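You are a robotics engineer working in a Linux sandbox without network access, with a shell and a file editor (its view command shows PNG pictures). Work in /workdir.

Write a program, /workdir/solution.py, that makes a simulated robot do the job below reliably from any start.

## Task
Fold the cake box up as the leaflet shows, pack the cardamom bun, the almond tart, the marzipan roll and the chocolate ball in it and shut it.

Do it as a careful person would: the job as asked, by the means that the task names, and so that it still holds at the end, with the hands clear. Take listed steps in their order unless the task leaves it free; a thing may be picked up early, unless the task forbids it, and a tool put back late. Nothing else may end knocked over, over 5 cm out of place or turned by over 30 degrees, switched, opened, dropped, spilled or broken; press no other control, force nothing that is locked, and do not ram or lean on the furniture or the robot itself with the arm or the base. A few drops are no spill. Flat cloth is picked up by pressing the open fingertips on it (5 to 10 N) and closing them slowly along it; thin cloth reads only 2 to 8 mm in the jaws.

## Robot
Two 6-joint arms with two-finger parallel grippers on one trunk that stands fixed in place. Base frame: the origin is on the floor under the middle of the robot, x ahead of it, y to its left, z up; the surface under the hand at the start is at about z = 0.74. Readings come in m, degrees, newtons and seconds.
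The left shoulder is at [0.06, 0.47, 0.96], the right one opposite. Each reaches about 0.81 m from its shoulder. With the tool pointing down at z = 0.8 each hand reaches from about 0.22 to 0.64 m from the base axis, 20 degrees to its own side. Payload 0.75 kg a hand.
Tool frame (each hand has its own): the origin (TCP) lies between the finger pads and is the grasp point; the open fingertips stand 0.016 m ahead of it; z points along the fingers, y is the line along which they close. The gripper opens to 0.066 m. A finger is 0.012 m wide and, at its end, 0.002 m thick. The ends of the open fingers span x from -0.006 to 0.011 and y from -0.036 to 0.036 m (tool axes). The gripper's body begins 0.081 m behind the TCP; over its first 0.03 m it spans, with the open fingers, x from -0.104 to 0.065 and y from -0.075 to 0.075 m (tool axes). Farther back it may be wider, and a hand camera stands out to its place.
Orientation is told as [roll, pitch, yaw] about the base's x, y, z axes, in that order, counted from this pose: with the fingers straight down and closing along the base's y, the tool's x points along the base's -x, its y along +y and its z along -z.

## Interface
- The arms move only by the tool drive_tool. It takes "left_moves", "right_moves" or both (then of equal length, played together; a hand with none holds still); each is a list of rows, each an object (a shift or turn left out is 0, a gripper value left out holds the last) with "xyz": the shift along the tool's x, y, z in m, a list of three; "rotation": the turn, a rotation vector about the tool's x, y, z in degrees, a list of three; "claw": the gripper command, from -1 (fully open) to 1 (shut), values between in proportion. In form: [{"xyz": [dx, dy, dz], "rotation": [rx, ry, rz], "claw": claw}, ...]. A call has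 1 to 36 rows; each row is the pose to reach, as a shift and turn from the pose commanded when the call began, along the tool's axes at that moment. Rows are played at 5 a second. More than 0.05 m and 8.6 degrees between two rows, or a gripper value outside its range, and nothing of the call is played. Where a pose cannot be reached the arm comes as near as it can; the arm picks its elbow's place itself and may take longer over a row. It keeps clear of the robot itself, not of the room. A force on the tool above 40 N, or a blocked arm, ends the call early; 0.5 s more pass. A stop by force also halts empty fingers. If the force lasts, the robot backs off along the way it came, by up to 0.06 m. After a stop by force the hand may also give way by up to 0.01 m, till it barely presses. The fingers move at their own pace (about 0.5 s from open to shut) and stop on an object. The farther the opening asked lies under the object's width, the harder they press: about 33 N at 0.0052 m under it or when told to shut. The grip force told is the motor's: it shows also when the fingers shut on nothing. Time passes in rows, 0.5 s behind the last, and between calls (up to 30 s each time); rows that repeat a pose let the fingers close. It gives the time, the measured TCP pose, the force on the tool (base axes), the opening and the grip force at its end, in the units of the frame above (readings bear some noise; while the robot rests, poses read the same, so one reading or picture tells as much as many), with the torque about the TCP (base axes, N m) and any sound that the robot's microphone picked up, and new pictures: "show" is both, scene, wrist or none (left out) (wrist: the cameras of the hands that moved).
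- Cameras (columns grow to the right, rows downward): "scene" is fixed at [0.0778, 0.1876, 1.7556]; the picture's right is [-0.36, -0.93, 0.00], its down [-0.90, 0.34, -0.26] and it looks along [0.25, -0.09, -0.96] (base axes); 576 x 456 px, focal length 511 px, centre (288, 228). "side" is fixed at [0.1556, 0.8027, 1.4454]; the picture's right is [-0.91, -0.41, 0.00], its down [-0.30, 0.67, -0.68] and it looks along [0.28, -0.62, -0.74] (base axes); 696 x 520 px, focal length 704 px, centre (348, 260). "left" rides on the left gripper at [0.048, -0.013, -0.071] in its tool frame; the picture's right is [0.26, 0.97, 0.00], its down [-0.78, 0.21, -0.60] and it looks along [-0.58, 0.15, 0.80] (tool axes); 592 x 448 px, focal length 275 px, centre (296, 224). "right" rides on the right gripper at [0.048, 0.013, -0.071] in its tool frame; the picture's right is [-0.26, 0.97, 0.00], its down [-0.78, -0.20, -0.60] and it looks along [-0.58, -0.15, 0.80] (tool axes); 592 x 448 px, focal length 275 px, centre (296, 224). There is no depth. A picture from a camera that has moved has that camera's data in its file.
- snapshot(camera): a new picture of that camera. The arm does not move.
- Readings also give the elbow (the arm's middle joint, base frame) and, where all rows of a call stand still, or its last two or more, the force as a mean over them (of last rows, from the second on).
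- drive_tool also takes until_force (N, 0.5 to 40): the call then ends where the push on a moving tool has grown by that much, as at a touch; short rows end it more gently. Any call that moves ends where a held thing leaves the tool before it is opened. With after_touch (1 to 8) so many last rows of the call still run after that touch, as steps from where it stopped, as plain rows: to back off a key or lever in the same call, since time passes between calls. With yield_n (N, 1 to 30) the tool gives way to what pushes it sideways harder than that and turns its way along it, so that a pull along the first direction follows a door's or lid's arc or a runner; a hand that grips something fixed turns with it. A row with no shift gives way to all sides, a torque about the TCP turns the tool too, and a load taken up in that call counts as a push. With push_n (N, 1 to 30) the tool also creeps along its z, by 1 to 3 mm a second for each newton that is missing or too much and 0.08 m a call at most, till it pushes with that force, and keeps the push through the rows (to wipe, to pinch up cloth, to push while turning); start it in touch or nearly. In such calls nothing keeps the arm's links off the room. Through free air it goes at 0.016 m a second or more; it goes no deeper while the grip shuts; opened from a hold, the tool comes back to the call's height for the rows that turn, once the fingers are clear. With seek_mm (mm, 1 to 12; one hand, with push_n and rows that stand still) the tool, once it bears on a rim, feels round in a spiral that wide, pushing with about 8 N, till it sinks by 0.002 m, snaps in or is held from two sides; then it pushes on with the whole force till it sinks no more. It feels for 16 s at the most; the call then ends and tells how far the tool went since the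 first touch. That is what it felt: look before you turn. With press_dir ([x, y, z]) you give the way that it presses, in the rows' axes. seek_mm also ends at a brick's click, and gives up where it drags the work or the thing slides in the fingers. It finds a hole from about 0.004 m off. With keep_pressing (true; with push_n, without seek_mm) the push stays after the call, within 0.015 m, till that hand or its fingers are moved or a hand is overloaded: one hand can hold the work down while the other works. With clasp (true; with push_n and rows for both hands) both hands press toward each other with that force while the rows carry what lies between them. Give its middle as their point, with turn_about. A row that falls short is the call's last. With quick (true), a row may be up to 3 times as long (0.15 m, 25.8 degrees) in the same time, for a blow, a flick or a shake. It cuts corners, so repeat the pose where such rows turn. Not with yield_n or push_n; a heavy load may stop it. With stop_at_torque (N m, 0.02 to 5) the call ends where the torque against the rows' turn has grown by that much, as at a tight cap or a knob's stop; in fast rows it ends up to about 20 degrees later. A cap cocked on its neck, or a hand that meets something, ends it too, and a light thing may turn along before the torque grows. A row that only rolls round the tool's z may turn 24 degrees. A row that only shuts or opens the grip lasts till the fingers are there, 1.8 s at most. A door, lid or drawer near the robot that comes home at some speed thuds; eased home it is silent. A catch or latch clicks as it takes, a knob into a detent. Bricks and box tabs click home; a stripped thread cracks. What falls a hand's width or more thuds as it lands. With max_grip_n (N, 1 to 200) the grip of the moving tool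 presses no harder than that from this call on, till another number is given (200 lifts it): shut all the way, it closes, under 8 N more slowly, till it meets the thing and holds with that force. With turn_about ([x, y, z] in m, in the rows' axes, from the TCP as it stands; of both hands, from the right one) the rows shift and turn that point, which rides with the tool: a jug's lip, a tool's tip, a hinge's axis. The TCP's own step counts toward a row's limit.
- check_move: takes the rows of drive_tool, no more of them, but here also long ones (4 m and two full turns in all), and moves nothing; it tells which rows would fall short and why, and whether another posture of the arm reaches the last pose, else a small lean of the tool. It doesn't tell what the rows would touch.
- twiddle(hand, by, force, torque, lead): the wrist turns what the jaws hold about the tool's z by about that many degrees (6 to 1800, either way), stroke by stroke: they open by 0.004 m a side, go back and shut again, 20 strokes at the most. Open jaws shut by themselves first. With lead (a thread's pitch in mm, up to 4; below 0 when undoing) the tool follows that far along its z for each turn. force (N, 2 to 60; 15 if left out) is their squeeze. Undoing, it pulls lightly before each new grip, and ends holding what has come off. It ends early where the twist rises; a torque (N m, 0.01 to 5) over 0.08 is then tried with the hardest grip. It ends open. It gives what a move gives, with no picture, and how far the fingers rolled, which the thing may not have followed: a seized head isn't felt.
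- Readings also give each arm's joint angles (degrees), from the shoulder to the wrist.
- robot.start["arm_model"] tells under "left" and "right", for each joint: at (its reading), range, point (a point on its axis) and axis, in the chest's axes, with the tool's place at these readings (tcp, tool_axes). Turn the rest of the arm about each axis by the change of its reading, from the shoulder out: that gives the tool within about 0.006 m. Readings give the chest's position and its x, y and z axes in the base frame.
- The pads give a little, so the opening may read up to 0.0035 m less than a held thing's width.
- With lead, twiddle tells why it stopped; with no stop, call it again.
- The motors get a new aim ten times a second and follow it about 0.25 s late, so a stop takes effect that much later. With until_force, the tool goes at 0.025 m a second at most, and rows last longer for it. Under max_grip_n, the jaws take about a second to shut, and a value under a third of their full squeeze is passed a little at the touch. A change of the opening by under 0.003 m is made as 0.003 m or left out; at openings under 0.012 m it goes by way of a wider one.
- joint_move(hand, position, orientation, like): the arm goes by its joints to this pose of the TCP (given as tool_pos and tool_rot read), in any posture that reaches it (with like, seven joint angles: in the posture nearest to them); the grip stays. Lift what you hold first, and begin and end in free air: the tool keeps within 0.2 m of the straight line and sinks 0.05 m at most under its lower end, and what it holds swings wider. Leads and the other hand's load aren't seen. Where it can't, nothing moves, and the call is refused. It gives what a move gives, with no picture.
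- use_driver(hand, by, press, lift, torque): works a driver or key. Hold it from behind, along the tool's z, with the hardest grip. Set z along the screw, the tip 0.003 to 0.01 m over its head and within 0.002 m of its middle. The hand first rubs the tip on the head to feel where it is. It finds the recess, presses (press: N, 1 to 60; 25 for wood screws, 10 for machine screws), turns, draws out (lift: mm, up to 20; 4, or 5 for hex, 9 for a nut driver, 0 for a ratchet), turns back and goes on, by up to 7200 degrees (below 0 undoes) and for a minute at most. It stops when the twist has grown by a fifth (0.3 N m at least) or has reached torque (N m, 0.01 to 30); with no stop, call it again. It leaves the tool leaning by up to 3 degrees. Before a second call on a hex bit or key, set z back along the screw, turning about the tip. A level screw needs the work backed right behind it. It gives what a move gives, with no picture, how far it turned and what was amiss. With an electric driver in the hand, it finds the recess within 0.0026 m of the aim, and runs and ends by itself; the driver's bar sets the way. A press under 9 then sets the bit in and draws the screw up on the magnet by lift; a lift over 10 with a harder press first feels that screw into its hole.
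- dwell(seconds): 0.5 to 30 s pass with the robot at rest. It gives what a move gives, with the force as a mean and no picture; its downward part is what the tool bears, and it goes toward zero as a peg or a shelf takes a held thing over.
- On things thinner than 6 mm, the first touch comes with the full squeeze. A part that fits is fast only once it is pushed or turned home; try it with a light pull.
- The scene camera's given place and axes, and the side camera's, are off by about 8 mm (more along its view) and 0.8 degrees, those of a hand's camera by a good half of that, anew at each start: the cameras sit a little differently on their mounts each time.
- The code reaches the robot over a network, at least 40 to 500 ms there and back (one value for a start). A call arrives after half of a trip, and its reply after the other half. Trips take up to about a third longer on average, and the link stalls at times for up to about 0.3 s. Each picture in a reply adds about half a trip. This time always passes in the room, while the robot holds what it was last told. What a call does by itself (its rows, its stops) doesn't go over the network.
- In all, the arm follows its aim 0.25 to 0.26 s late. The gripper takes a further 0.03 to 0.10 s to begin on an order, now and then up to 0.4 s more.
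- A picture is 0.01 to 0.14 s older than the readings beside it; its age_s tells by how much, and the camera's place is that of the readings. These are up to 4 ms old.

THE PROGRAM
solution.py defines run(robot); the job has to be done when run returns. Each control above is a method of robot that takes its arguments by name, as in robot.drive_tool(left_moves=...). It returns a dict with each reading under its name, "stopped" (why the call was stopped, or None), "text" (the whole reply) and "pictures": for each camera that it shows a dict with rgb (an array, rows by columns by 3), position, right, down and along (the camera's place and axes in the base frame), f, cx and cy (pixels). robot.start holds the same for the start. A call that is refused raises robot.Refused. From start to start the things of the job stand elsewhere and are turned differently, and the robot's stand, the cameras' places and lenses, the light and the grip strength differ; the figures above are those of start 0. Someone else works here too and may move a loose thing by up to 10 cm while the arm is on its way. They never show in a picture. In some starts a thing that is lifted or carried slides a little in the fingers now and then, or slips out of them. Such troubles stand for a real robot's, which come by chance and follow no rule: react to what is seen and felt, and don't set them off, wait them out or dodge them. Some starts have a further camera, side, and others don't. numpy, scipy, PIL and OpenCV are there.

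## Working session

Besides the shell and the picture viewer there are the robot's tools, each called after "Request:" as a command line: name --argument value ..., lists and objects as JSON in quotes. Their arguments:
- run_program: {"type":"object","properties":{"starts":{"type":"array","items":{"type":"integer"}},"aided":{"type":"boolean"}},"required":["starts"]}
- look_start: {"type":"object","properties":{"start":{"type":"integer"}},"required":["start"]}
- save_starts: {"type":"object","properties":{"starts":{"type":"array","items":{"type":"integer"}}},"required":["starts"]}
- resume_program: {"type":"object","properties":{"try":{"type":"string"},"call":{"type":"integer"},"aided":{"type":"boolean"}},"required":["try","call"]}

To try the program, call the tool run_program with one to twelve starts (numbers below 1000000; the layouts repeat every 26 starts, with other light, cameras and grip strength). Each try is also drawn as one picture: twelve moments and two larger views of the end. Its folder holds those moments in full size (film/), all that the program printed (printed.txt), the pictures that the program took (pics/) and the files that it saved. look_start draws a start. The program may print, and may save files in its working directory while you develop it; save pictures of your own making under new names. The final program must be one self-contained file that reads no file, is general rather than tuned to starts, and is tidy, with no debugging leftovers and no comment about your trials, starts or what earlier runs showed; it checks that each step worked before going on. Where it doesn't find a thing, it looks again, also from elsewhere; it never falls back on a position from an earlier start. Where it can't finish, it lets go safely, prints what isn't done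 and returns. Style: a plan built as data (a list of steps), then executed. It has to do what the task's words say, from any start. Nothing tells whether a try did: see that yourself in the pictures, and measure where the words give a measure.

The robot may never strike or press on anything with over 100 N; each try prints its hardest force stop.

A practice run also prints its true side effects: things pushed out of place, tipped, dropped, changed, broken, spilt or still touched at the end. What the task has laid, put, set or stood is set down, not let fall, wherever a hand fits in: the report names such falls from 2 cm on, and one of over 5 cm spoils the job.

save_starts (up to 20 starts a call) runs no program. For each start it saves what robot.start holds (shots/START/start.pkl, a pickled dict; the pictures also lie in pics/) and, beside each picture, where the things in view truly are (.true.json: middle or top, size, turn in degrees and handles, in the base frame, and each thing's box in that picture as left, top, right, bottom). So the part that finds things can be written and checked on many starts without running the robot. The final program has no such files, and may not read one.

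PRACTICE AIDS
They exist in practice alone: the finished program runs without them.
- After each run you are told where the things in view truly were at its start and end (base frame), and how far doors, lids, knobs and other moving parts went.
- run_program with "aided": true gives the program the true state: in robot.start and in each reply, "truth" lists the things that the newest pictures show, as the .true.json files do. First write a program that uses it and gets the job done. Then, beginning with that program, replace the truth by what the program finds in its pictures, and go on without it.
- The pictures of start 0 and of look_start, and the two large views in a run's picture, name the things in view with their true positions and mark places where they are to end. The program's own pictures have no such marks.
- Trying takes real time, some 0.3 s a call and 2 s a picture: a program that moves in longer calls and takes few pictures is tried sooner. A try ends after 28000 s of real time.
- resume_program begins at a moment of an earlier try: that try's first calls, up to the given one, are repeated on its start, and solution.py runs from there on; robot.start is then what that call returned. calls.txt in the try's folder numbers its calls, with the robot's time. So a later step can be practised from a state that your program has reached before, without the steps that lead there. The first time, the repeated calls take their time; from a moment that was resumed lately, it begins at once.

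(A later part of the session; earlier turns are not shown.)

```bash
cd /workdir; cat dev/kin.py dev/vis0.py dev/cal0.py dev/ctl.py
```

```text
import numpy as np, cv2, pickle, os, time, sys
from scipy.spatial.transform import Rotation as Rot
np.set_printoptions(precision=4, suppress=True, linewidth=200)
R0 = np.diag([-1., 1., -1.])
def rpy2R(a): return Rot.from_euler('xyz', a, degrees=True).as_matrix() @ R0
def rv(v): return cv2.Rodrigues(np.radians(np.array(v,float)))[0]
def rvec(R): return Rot.from_matrix(R).as_rotvec(degrees=True)
def unit(v): v=np.array(v,float); return v/np.linalg.norm(v)
def axes(z, y):
    z=unit(z); y=np.array(y,float); y=unit(y-z*(y@z)); return np.column_stack([np.cross(y,z),y,z])
def Rx(a): c,s=np.cos(a),np.sin(a); return np.array([[1,0,0],[0,c,-s],[0,s,c]])
def Ry(a): c,s=np.cos(a),np.sin(a); return np.array([[c,0,s],[0,1,0],[-s,0,c]])
def Rz(a): c,s=np.cos(a),np.sin(a); return np.array([[c,-s,0],[s,c,0],[0,0,1]])
RT=np.array([[0,0,1],[0,1,0],[-1,0,0.]])
SH={'left':np.array([0.06,0.47,0.96]),'right':np.array([0.06,-0.47,0.96])}
SG={'left':np.array([-1,1,1,-1,1,-1.]),'right':np.ones(6)}
LU=np.hypot(0.3,0.05955); AU=np.arctan2(0.05955,0.3); LF=0.3; LT=0.1998
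QLO=np.radians([-175,-104,2,-175,-105,-175]); QHI=np.radians([175,70,178,175,126,175])
def qread(h,r): return np.radians(np.array(r[h+'_joint angles'])[[0,1,3,4,5,6]])*SG[h]
def fk(h,q,jac=False):
    A=Rz(q[0]); e=SH[h]+A@Ry(q[1])@[0.05955,0,0.3]; F=A@Ry(q[1]+q[2]-np.pi/2); w=e+F[:,0]*LF
    G=F@Rx(q[3]); H=G@Ry(q[4]); R=H@Rx(q[5])@RT; p=w+R[:,2]*LT
    if not jac: return p,R
    ax=[np.array([0,0,1.]),A[:,1],A[:,1],F[:,0],G[:,1],H[:,0]]; pt=[SH[h],SH[h],e,w,w,w]
    return np.array([np.r_[np.cross(a,p-o),a] for a,o in zip(ax,pt)]).T
def ik(h,p,R,near):
    w=p-R[:,2]*LT-SH[h]; a=np.arctan2(w[1],w[0]); r=np.hypot(w[0],w[1]); d=np.linalg.norm(w)
    if d>LU+LF-1e-4: return None
    b=np.arctan2(r,w[2])-np.arccos((LU**2+d*d-LF**2)/(2*LU*d)); el=np.pi-np.arccos((LU**2+LF**2-d*d)/(2*LU*LF))
    q2=b-AU; q3=el+AU
    M=(Rz(a)@Ry(q2+q3-np.pi/2)).T@R@RT.T
    best=None
    for sg in (1,-1):
        q5=sg*np.arccos(np.clip(M[0,0],-1,1)); q4=np.arctan2(sg*M[1,0],-sg*M[2,0]); q6=np.arctan2(sg*M[0,1],sg*M[0,2])
        q=np.array([a,q2,q3,q4,q5,q6])
        if best is None or np.abs(q-near).sum()<np.abs(best-near).sum(): best=q
    return best
from scipy.optimize import least_squares
from scipy.ndimage import map_coordinates
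TOP=0.0025
HALF=[(0,-188),(32.5,-188),(35,-191),(67.3,-191),(69.8,-188),(86.2,-188),(89.2,-131),(93.3,-131),(93.3,-82),(91.8,-76),(91.8,-74.3),(94.9,-74.3),(94.9,-133.5),(132.9,-133.5),(143,-113.2),(143,-74.3),(144.9,-74.3),(144.9,74.3),(143,74.3),(143,113.2),(132.9,133.5),(94.9,133.5),(94.9,74.3),(91.8,74.3),(91.8,131),(87.5,131),(87.5,136),(96.3,138),(105,143.5),(114,153),(122,165),(132.4,185.5),(132.4,249.1),(88,266.6),(88,274),(82.5,274),(70.8,318.3),(0,318.3)]
SLOT=[(32.3,-72.3),(32.3,-68),(68.8,-68),(68.8,-72.3)]
def segments(half=HALF,slot=SLOT):
    H=np.array(half,float); S=np.array(slot,float); out=[]
    for m in (1,-1):
        for a,b in list(zip(H[:-1],H[1:]))+list(zip(S,np.roll(S,-1,0))):
            a=a*[m,1]; b=b*[m,1]; out.append((a,b) if m>0 else (b,a))
    return np.array(out)
def samples(seg,step=4):
    I=[];T=[]
    for i,(a,b) in enumerate(seg):
        L=np.linalg.norm(b-a)
        if L<6: continue
        n=max(1,int((L-3)/step))
        for k in range(n): I.append(i); T.append((1.5+(L-3)*(k+.5)/n)/L)
    return np.array(I),np.array(T)
def pts(seg,I,T):
    a,b=seg[I,0],seg[I,1]; P=a+(b-a)*T[:,None]; d=b-a; d/=np.linalg.norm(d,axis=1)[:,None]; N=np.c_[d[:,1],-d[:,0]]
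    return np.c_[P/1000,np.full(len(P),TOP)],np.c_[N,np.zeros(len(P))]
def camof(p): return np.array(p['position']),np.column_stack([unit(p['right']),unit(p['down']),unit(p['along'])])
def project(p,o,R,P):
    d=(P-o)@R; z=np.maximum(d[...,2],1e-3); return np.stack([p['cx']-.5+p['f']*d[...,0]/z,p['cy']-.5+p['f']*d[...,1]/z],-1)
def look(im,uv): return map_coordinates(im,[uv[...,1],uv[...,0]],order=1,mode='constant',cval=np.nan)
def prep(p):
    im=cv2.GaussianBlur(p['rgb'].astype('f4'),(0,0),0.7); V=im.max(2); ratio=(im[...,2]+2)/(im[...,0]+2)
    dark=(V<95)&(ratio>0.62)|(V<45)
    dark=cv2.morphologyEx(dark.astype('u1'),cv2.MORPH_OPEN,np.ones((7,7),'u1')); dark=cv2.dilate(dark,np.ones((7,7),'u1'))>0
    card=(ratio>0.68)&(V>105); wood=(ratio<0.62)&~dark
    p['blue']=np.where(dark,np.nan,im[...,2]); p['cls']=np.where(dark,0,card*1.-wood*1.).astype('f4'); p['ratio']=ratio
def find(p,o,R,P,N,rng):
    uv=project(p,o,R,P); t=project(p,o,R,P+np.c_[-N[:,1],N[:,0],N[:,2]]*1e-3)-uv; n=np.c_[t[:,1],-t[:,0]]; n/=np.linalg.norm(n,axis=1)[:,None]+1e-9
    n*=np.sign(((project(p,o,R,P+N*1e-3)-uv)*n).sum(1))[:,None]
    s=np.arange(-rng-2,rng+2.01,.5); pr=look(p['blue'],uv[:,None]+n[:,None]*s[None,:,None])
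    g=(pr[:,:-4]-pr[:,4:])/(pr[:,:-4]+20); g=np.nan_to_num(g,nan=0); s=s[2:-2]
    g2=g*np.exp(-.5*(s/(rng*1.2))**2); k=np.clip(g2.argmax(1),1,len(s)-2); i=np.arange(len(k))
    d=np.nan_to_num(pr[:,1:-3]-pr[:,3:-1]); 
    kk=np.clip(k[:,None]+np.arange(-3,4),0,len(s)-1); w=np.maximum(d[i[:,None],kk],0)**2; off=(w*s[kk]).sum(1)/(w.sum(1)+1e-9)
    ins=look(p['cls'],uv+n*(off-2.5)[:,None])
    ok=(g[i,k]>0.25)&(ins>0.3)&(np.abs(off)<rng)&(((P-o)@R)[:,2]>0.03)
    return uv+n*off[:,None],n,ok
def moved(o,R,x,piv):
    D=cv2.Rodrigues(np.array(x[3:]))[0]; return piv+D@(o-piv)+x[:3],D@R
def fitcam(p,P,N,piv,sig=(0.006,0.07),rng=np.random.default_rng(0)):
    o0,R0_=camof(p); sg=np.repeat(sig,3); x=np.zeros(6)
    Pi=P[::3]-N[::3]*.005; Po=P[::3]+N[::3]*.005
    for blur,sc in ((4,1),(3,.4),(2,.15)):
        c=cv2.GaussianBlur(p['cls'],(0,0),blur)
        X=np.vstack([x,x+rng.normal(size=(400,6))*sg*sc]); S=[]
        for y in X:
            o,R=moved(o0,R0_,y,piv); S.append(np.nansum(np.maximum(look(c,project(p,o,R,Pi))-look(c,project(p,o,R,Po)),-.3))-.5*((y/sg)**2).sum())
        x=X[np.argmax(S)]
    for r in (10,6,3,2):
        uv,n,ok=find(p,*moved(o0,R0_,x,piv),P,N,r)
        f=lambda y: np.r_[((project(p,*moved(o0,R0_,y,piv),P[ok])-uv[ok])*n[ok]).sum(1),y/sg]
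        res=least_squares(f,x,loss='soft_l1',f_scale=.5,x_scale=sg); x=res.x
    cov=np.linalg.inv(res.jac.T@res.jac)
    return x,uv,n,ok,np.median(np.abs(res.fun[:-6])) if ok.any() else 9,np.sqrt(np.diag(cov))
def frame_of(T):
    Y=[];C=[]
    K={'right side':(91.4,0),'left side':(-91.4,0),'front wall':(0,-76.5),'back wall':(0,76.6),'wall top':(0,-129.7),'inner wall':(0,-136.4),'right front ear':(118.7,-73.2),'left front ear':(-118.7,-73.2),'right back ear':(118.7,73.2),'left back ear':(-118.7,73.2)}
    A=[(0,0)];Bv=[T['cake box']['centre'][:2]]
    for k,v in K.items():
        if 'cake box '+k in T and 'ear' not in k and k not in('wall top','inner wall') or 'cake box '+k in T and all(abs(t.get('now',0))<1 for t in T.values()): A.append(v); Bv.append(T['cake box '+k]['pivot'][:2])
    A=np.array(A)@[1,1j]/1000; Bv=np.array(Bv)@[1,1j]; r=((Bv-Bv.mean())*np.conj(A-A.mean())).sum(); r/=abs(r); c=Bv.mean()-r*A.mean()
    return np.array([c.real,c.imag,0.74]),Rz(np.angle(r))
MO={'left':np.array([48.15,-12.66,-70.75])/1000,'right':np.array([48.15,12.66,-70.75])/1000}
MR={h:Rot.from_matrix(np.array([[0.256*s,0.9667,0],[-0.7755,0.2054*s,-0.597],[-0.5771,0.1528*s,0.8023]]).T).as_matrix() for h,s in (('left',1),('right',-1))}
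TIP=np.array([0.0032,0,0.016])
def fmodel(w):
    P=[];Q=[]
    for sg in (1,-1):
        for a,d,n in (((8.14,2.12,16),(7.35,14.7,-35),14),((8.14,0,16),(-9.8,0,0),5),((-1.66,0,16),(-12.25,3.5,-35),14)):
            for u in np.linspace(.12 if n>5 else .2,1 if n>5 else .8,n): P.append((np.array(a)+np.array(d)*u+[0,w*500,0])*[1,sg,1]); Q.append(np.array(d)*[1,sg,1])
    return np.array(P)/1000,np.array(Q)/1000
def mount(h,x): return MO[h]+x[:3],cv2.Rodrigues(np.array(x[3:6]))[0]@MR[h]
def ffind(p,o,R,P,Q,w,rng):
    V=cv2.GaussianBlur(p['rgb'].astype('f4').mean(2),(0,0),.6)
    uv=project(p,o,R,P); t=project(p,o,R,P+Q*.01)-uv; n=np.c_[t[:,1],-t[:,0]]; n/=np.linalg.norm(n,axis=1)[:,None]
    c=project(p,o,R,np.c_[0*P[:,0]+.002,np.sign(P[:,1])*(w/2+.003),0*P[:,0]+.002]); n*=np.sign(((uv-c)*n).sum(1))[:,None]
    s=np.arange(-rng-1,rng+1.01,.5); pr=np.nan_to_num(look(V,uv[:,None]+n[:,None]*s[None,:,None])); d=pr[:,2:]-pr[:,:-2]; s=s[1:-1]
    k=(d*(pr[:,:-2]<130)).argmax(1); i=np.arange(len(k)); kk=np.clip(k[:,None]+np.arange(-3,4),0,len(s)-1); ww=np.maximum(d[i[:,None],kk],0)**2; off=(ww*s[kk]).sum(1)/(ww.sum(1)+1e-9)
    return uv+n*off[:,None],n,d[i,k]>15
def fitmount(h,S):
    x=np.zeros(6); sg=np.array([.004,.003,.006,.007,.007,.007]); P,Q=fmodel(0.066)
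    for r in (24,10,4,2):
        M=[ffind(p,*mount(h,x),P,Q,0.066,r) for p in S]
        x=least_squares(lambda y: np.concatenate([y/sg*.5]+[((project(p,*mount(h,y),P[ok])-uv[ok])*n[ok]).sum(1) for p,(uv,n,ok) in zip(S,M)]),x,loss='soft_l1',f_scale=.5,x_scale=sg).x
    return x
def grav(q):
    A=Rz(q[0]); e=A@Ry(q[1])@[0.05955,0,0.3]; F=A@Ry(q[1]+q[2]-np.pi/2); w=e+F[:,0]*LF; G=F@Rx(q[3]); H=G@Ry(q[4])
    m=0.96*0.1*H[:,0]; m3=m+0.96*(w-e)+0.135*F[:,0]; m2=m3+(1.69+.55)*e
    return -9.81*np.array([0]+[v[1]*a[0]-v[0]*a[1] for v,a in ((m2,A[:,1]),(m3,A[:,1]),(m,F[:,0]),(m,G[:,1]))]+[0])
def dqof(x,q): return x[6:12]+x[12:18]*grav(q)
def camera(p,x):
    h=p['cam']; q=p['q'][h]; tp,tR=fk(h,q+dqof(x,q)); o,R=mount(h,x); return tp+tR@o,tR@R
def calibrate(h,S,c,B):
    seg=segments(); P,N=pts(seg,*samples(seg)); P=P@B.T+c; N=N@B.T
    xm=fitmount(h,S); sg=np.r_[[.0005]*3,[.003]*3,.02,.02,.02,.03,.04,.06,1e-6,.001,.001,.006,.006,1e-6]; x0=np.r_[xm,np.zeros(12)]; E=[]
    for p in S:
        prep(p); o,R=camera(p,x0); p2=dict(p,position=o,right=R[:,0],down=R[:,1],along=R[:,2]); tp,tR=fk(h,p['q'][h]); piv=tp+tR@TIP
        y,_,_,_,_,sd=fitcam(p2,P,N,piv,(0.005,0.045)); E.append(moved(o,R,y,piv)+(sd,))
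    def f0(y):
        r=[(y-x0)/sg]
        for p,(o1,R1,sd) in zip(S,E):
            o,R=camera(p,y); r.append(np.r_[(o-o1)/(sd[:3].max()+.003),np.radians(rvec(R@R1.T))/(sd[3:].max()+.006)])
        return np.concatenate(r)
    x=least_squares(f0,x0,loss='soft_l1',x_scale=sg).x
    for r in (8,4,3):
        M=[find(p,*camera(p,x),P,N,r) for p in S]
        res=least_squares(lambda y: np.concatenate([(y-x0)/sg]+[((project(p,*camera(p,y),P[ok])-uv[ok])*n[ok]).sum(1)*.3 for p,(uv,n,ok) in zip(S,M)]),x,loss='soft_l1',f_scale=.3,x_scale=sg,max_nfev=12); x=res.x
    log('CAL',h,np.round(x[:3]*1e3,1),np.round((x-x0)[:3]*1e3,1),np.round(np.degrees(x[3:]),2),np.mean(np.abs(res.fun[18:]))/.3,[m[2].sum() for m in M])
    return x
import copy
DATA=[]
LOG=open('log.txt','w')
def log(*a): print(*a,file=LOG,flush=True)
def claw(w): return float(np.clip(1-2*w/0.066,-1,1))
BAND=np.radians([0.17,1.1,0.45,0.25,0.4,0.3])
KP=np.array([43,215,215,10.4,37,10.4])
class Arm:
    push=np.zeros(3)
    def __init__(s,h,r):
        s.h=h; s.read(r); s.q=s.qm.copy(); s.lag=np.zeros(6); s.bias=np.zeros(6); s.cmd=fk(h,s.q); s.moved=np.zeros(6); s.x=np.zeros(18); s.des=s.tip(s.q)
    def tip(s,q):
        p,R=fk(s.h,q+dqof(s.x,q)); return p+R@TIP,R
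    def read(s,r):
        h=s.h; s.p=np.array(r[h+'_tool_pos']); s.R=rpy2R(r[h+'_tool_rot']); q=qread(h,r); q2=ik(h,s.p,s.R,q)
        q=q2 if q2 is not None and np.abs(q2-q).max()<0.004 else q
        s.sl=np.clip(getattr(s,'sl',0)+(q-getattr(s,'qm',q))/np.radians(.12),-1,1); s.qm=q
        s.F=np.array(r[h+'_ft_force']); s.T=np.array(r.get(h+'_ft_torque',[0,0,0])); s.w=r[h+'_width']; s.gf=r[h+'_finger_force']
    def toq(s,p,R):
        q=ik(s.h,p-R@TIP,R,s.q)
        if q is not None: q=q-dqof(s.x,q)
        if q is None or (q<QLO).any() or (q>QHI).any(): raise ValueError(f'{s.h} out of reach {p} {None if q is None else np.degrees(q)}')
        return q
    def step(s,p,R,F=None,off=0):
        q=s.toq(p,R); d=q-s.q; s.moved+=np.abs(d); s.lag=np.clip(s.lag+4*d,-BAND,BAND); s.q=q; s.des=(p,R)
        ff=0 if F is None else fk(s.h,q,True).T@np.r_[F,np.cross(R@(TIP+[0,off,0]),F)]/KP
        s.push=np.zeros(3) if F is None else F
        k=np.ones(6); k[1]=max(.55,1+min(0,s.push[2])/28)
        return fk(s.h,np.clip(q+s.lag*k-s.bias+ff,QLO,QHI))
class Bot:
    def __init__(s, robot):
        s.r=robot; s.arm={h:Arm(h,robot.start) for h in SH}; s.truth={}; s.take(robot.start); s.n=0; s.shots=[]; s.c,s.B=s.frame()
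    def take(s,r):
        s.last=r
        for a in s.arm.values():
            if 'left_tool_pos' in r: a.read(r)
        for t in r.get('truth') or []: s.truth[t['name']]=t
        if r.get('truth') and r.get('pictures'): s.fresh={t['name']:t for t in r['truth']}
    def poses(s,h,way,vel,w):
        "way points: (p,R,grip,F,off): p is the place of the point `off` along tool y from the tips' middle"
        p,R=s.arm[h].des; out=[]; F=s.arm[h].push
        for q in way:
            p1,R1=np.array(q[0],float),q[1]; g=q[2] if len(q)>2 else None; F1=np.array(q[3],float) if len(q)>3 and q[3] is not None else np.zeros(3); off=q[4] if len(q)>4 else 0
            d=rvec(R.T@R1); p=p+R[:,1]*off
            n=max(1,int(np.ceil(max(np.linalg.norm(p1-p)/vel,np.linalg.norm(d)/w)-1e-6)))
            for i in range(1,n+1): Ri=R@rv(d*i/n); out.append((p+(p1-p)*i/n-Ri[:,1]*off,Ri,g,F+(F1-F)*i/n,off))
            p,R,F=p1-R1[:,1]*off,R1,F1
        return out
    def go(s,left=None,right=None,vel=0.025,w=5,show='none',hold=0,free=False,tag='',**kw):
        old={h:copy.deepcopy(a.__dict__) for h,a in s.arm.items()}; n0=s.n
        try: return s.go_(left,right,vel,w,show,hold,free,tag,**kw)
        except ValueError:
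            if s.n<=n0+1:
                for h,a in s.arm.items(): a.__dict__=old[h]
            raise
    def go_(s,left,right,vel,w,show,hold,free,tag,**kw):
        P={h:s.poses(h,wy,vel,w) for h,wy in (('left',left),('right',right)) if wy}
        n=max(len(v) for v in P.values())+hold
        for h in P:
            P[h]+= [P[h][-1]]*(n-len(P[h])); a=s.arm[h]; a.moved[:]=0
            a.off=P[h][-1][4]; P[h]=[a.step(p,R,F,o)+(g,) for p,R,g,F,o in P[h]]
        def fill():
          while True:
            bad=None; prev={h:s.arm[h].cmd+(None,) for h in P}
            for i in range(len(P[h])):
                if any(np.linalg.norm(P[k][i][0]-prev[k][0])>0.049 or np.linalg.norm(rvec(prev[k][1].T@P[k][i][1]))>8.4 for k in P): bad=i; break
                prev={k:P[k][i] for k in P}
            if bad is None: break
            for k in P:
                (p0,Ra,g0),(p1,Rb,g1)=prev[k],P[k][bad]; P[k].insert(bad,((p0+p1)/2,Ra@rv(rvec(Ra.T@Rb)/2),g1))
        h=list(P)[0]; again=0
        while P[h]:
            fill(); n=len(P[h]); a={}; j=1
            while j<min(n,36) and all(np.linalg.norm(rvec(s.arm[k].cmd[1].T@P[k][j][1]))<150 for k in P): j+=1
            for k in P:
                p0,Rc=s.arm[k].cmd; rr=[]
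                for p,R,g in P[k][:j]:
                    row={'xyz':(Rc.T@(p-p0)).tolist(),'rotation':rvec(Rc.T@R).tolist()}
                    if g is not None: row['claw']=claw(g)
                    rr.append(row)
                a[k+'_moves']=rr
            t=s.r.check_move(**a)['text']; s.n+=1
            if 'short' in t: raise ValueError(tag+' '+t[:300])
            if show!='none' and j>=n: a['show']=show
            r=s.r.drive_tool(**a,**kw); s.take(r); s.n+=1; s.keep(r)
            for k in P: s.arm[k].cmd=P[k][j-1][:2]
            extra=[l for l in r['text'].split('\n') if not l.startswith(('left','right','time_s','chest','stops so far','stopped in row')) or 'short' in l]
            if extra: log('TEXT',extra)
            if r['stopped']:
                log('STOP',r['stopped'][:60])
                for k in P: s.arm[k].cmd=fk(k,s.arm[k].qm)
                if 'held' in r['stopped'] and again<3: again+=1; j=min(j,int(r['stopped'].split()[3]))-1
                else:
                    for k in P: a=s.arm[k]; a.q=a.qm.copy(); a.lag[:]=0; a.bias[:]=0; a.des=a.tip(a.q); a.push=np.zeros(3)
                    break
            for k in P: P[k]=P[k][j:]
        for h in P:
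            a=s.arm[h]; p,R=a.tip(a.qm)
            log(s.n,tag,h[0],r['time_s'],np.round(s.B.T@(p+R[:,1]*np.sign(a.off)*a.w/2-s.c)*1000,1),'e',np.round(s.B.T@(p-a.des[0])*1000,1),np.round(s.B.T@rvec(R@a.des[1].T),1),'F',np.round(s.B.T@a.F),'w',a.w,a.gf)
            DATA.append(dict(h=h,tag=tag,qc=ik(h,*a.cmd,a.qm),qm=a.qm,q=a.q,F=a.F,T=a.T,lag=a.lag.copy(),push=a.push,moved=a.moved.copy(),stop=r['stopped'],w=a.w,gf=a.gf,x=a.x))
            if free: a.bias+=np.where(a.moved>BAND,0.4,0)*(a.qm-a.q)
        return r
    def keep(s,r):
        for c,p in (r.get('pictures') or {}).items():
            s.shots.append(dict(p,cam=c,n=s.n,q={h:a.qm for h,a in s.arm.items()},lag={h:a.lag.copy() for h,a in s.arm.items()},w={h:a.w for h,a in s.arm.items()},truth=dict(s.truth)))
    def snap(s,*cs):
        for c in cs: r=s.r.snapshot(camera=c); s.take(r); s.n+=1; s.keep(r)
        return r['pictures'][c]
    def frame(s):
        T=s.fresh; flat=lambda *ns: all(abs(s.ang(n))<2.5 for n in ns); A=[];P=[];D=[]
        K={'right side':(91.4,0,-90),'left side':(-91.4,0,90),'front wall':(0,-76.5,180),'back wall':(0,76.6,0)}
        if flat('front wall'): K['wall top']=(0,-129.7,180)
        if flat('back wall'): K['lid']=(0,130,0)
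        if flat('back wall','lid'): K.update({'right lid wing':(86.3,201.5,-90),'left lid wing':(-86.3,201.5,90),'lid flap':(0,273,0)})
        if 'cake box' in T: A.append(0); P.append(complex(*T['cake box']['centre'][:2])); D.append(np.exp(1j*np.radians(T['cake box']['yaw'])))
        for k,(x,y,a) in K.items():
            t=T.get('cake box '+k)
            if t: A.append(complex(x,y)/1000); P.append(complex(*t['pivot'][:2])); D.append(complex(*t['axis'][:2])*np.exp(-1j*np.radians(a)))
        if not A: return s.c,s.B
        A=np.array(A);P=np.array(P); r=((P-P.mean())*np.conj(A-A.mean())).sum()+np.mean(D)*.015; r/=abs(r); c=P.mean()-r*A.mean()
        return np.array([c.real,c.imag,0.74]),Rz(np.angle(r))
    def angles(s):
        log('  ANG',s.n,{''.join(w[0] for w in n[9:].split()):t['now'] for n,t in s.truth.items() if 'now' in t and abs(t['now'])>1.4}, np.round(s.frame()[0][:2]*1000),round(rvec(s.frame()[1])[2],1),s.truth['cake box']['tilt'] or '')
    def dump(s): pickle.dump(s.shots,open('shots.pkl','wb'))
    def W(s,x,y,z): return s.c+s.B@np.array([x,y,z])/1000
    def O(s,z,y): return s.B@axes(z,y)
    def jgo(s,show='none',**goal):
        way={}; Q={h:(s.arm[h].q.copy(),s.arm[h].toq(*g[:2])) for h,g in goal.items()}
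        n=int(max(np.abs(b-a).max() for a,b in Q.values())/0.08)+1
        for h,(a,b) in Q.items(): way[h]=[s.arm[h].tip(a+(b-a)*i/n)+tuple(goal[h][2:]) for i in range(1,n+1)]
        return s.go(**way,free=True,hold=1,vel=0.04,w=7.5,show=show)
    def sync(s,h,up=0.02):
        a=s.arm[h]; p=a.p+[0,0,up]; R=a.R; r=s.r.joint_move(hand=h,position=p.tolist(),orientation=Rot.from_matrix(R@R0.T).as_euler('xyz',degrees=True).tolist()); s.take(r); s.n+=1
        a.cmd=(p,R); a.q=ik(h,p,R,a.qm); a.lag[:]=0; a.bias[:]=0; a.des=a.tip(a.q); a.push=np.zeros(3); log('SYNC',a.p-p)
    def dwell(s,t): s.take(s.r.dwell(seconds=t)); s.n+=1
    def ang(s,n): return s.truth.get('cake box '+n,{'now':0})['now']
    def refit(s,*cs):
        if cs: s.snap(*cs)
        s.c,s.B=s.frame(); s.angles(); s.save(str(s.n),True)
    def save(s,name,q=False):
        pickle.dump(dict(arm={h:a.__dict__ for h,a in s.arm.items()},truth=s.truth,n=s.n,c=s.c,B=s.B),open(name+'.ck','wb')); q or log('CHECKPOINT',name,s.n)
def load(robot,f):
    d=pickle.load(open('/workdir/runs/'+f+'.ck','rb')); b=Bot.__new__(Bot); b.r=robot; b.shots=[]; b.arm={}
    for h,v in d.pop('arm').items(): b.arm[h]=Arm.__new__(Arm); b.arm[h].__dict__=v
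    b.__dict__.update(d); b.fresh=b.truth; return b
def lean(az,a,spin):
    "tool leaning by a toward azimuth az (the way it points); spin = heading of tool y"
    return rv(a*np.array([np.sin(np.radians(az)),-np.cos(np.radians(az)),0]))@rv([0,0,spin-90])@R0
def prefix(robot):
    b=Bot(robot); W=b.W; B=b.B
    park={'left':(np.array([0.30,0.42,0.98]),R0),'right':(np.array([0.30,-0.35,0.98]),R0)}
    b.jgo(**park); b.snap('scene','side')
    for p,R in [(W(50,150,130),lean(0,0,0)),(W(60,60,110),lean(-90,30,30)),(W(60,-60,100),lean(-60,20,90)),(W(20,60,110),lean(180,25,90)),(W(-40,120,130),lean(180,15,170)),(W(40,200,130),lean(90,15,140))]:
        b.jgo(left=(p,B@R,0.066),show='wrist')
    b.jgo(left=park['left'])
    for p,R in [(W(60,-120,130),lean(90,15,90)),(W(60,-20,100),lean(70,40,130)),(W(0,-30,110),lean(110,30,180)),(W(20,-80,90),lean(90,35,60)),(W(-20,-160,110),lean(90,5,170))]:
        b.jgo(right=(p,B@R,0.066),show='wrist')
    for h,a in b.arm.items(): a.x=calibrate(h,[p for p in b.shots if p['cam']==h],b.c,b.B); a.des=a.tip(a.q)
    b.save('cal'); return b

def at(p,R,side,w):
    "tool tip-centre when the finger on `side` (+-1 along tool y) has its tip at p"
    return p-R[:,1]*side*w/2
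```

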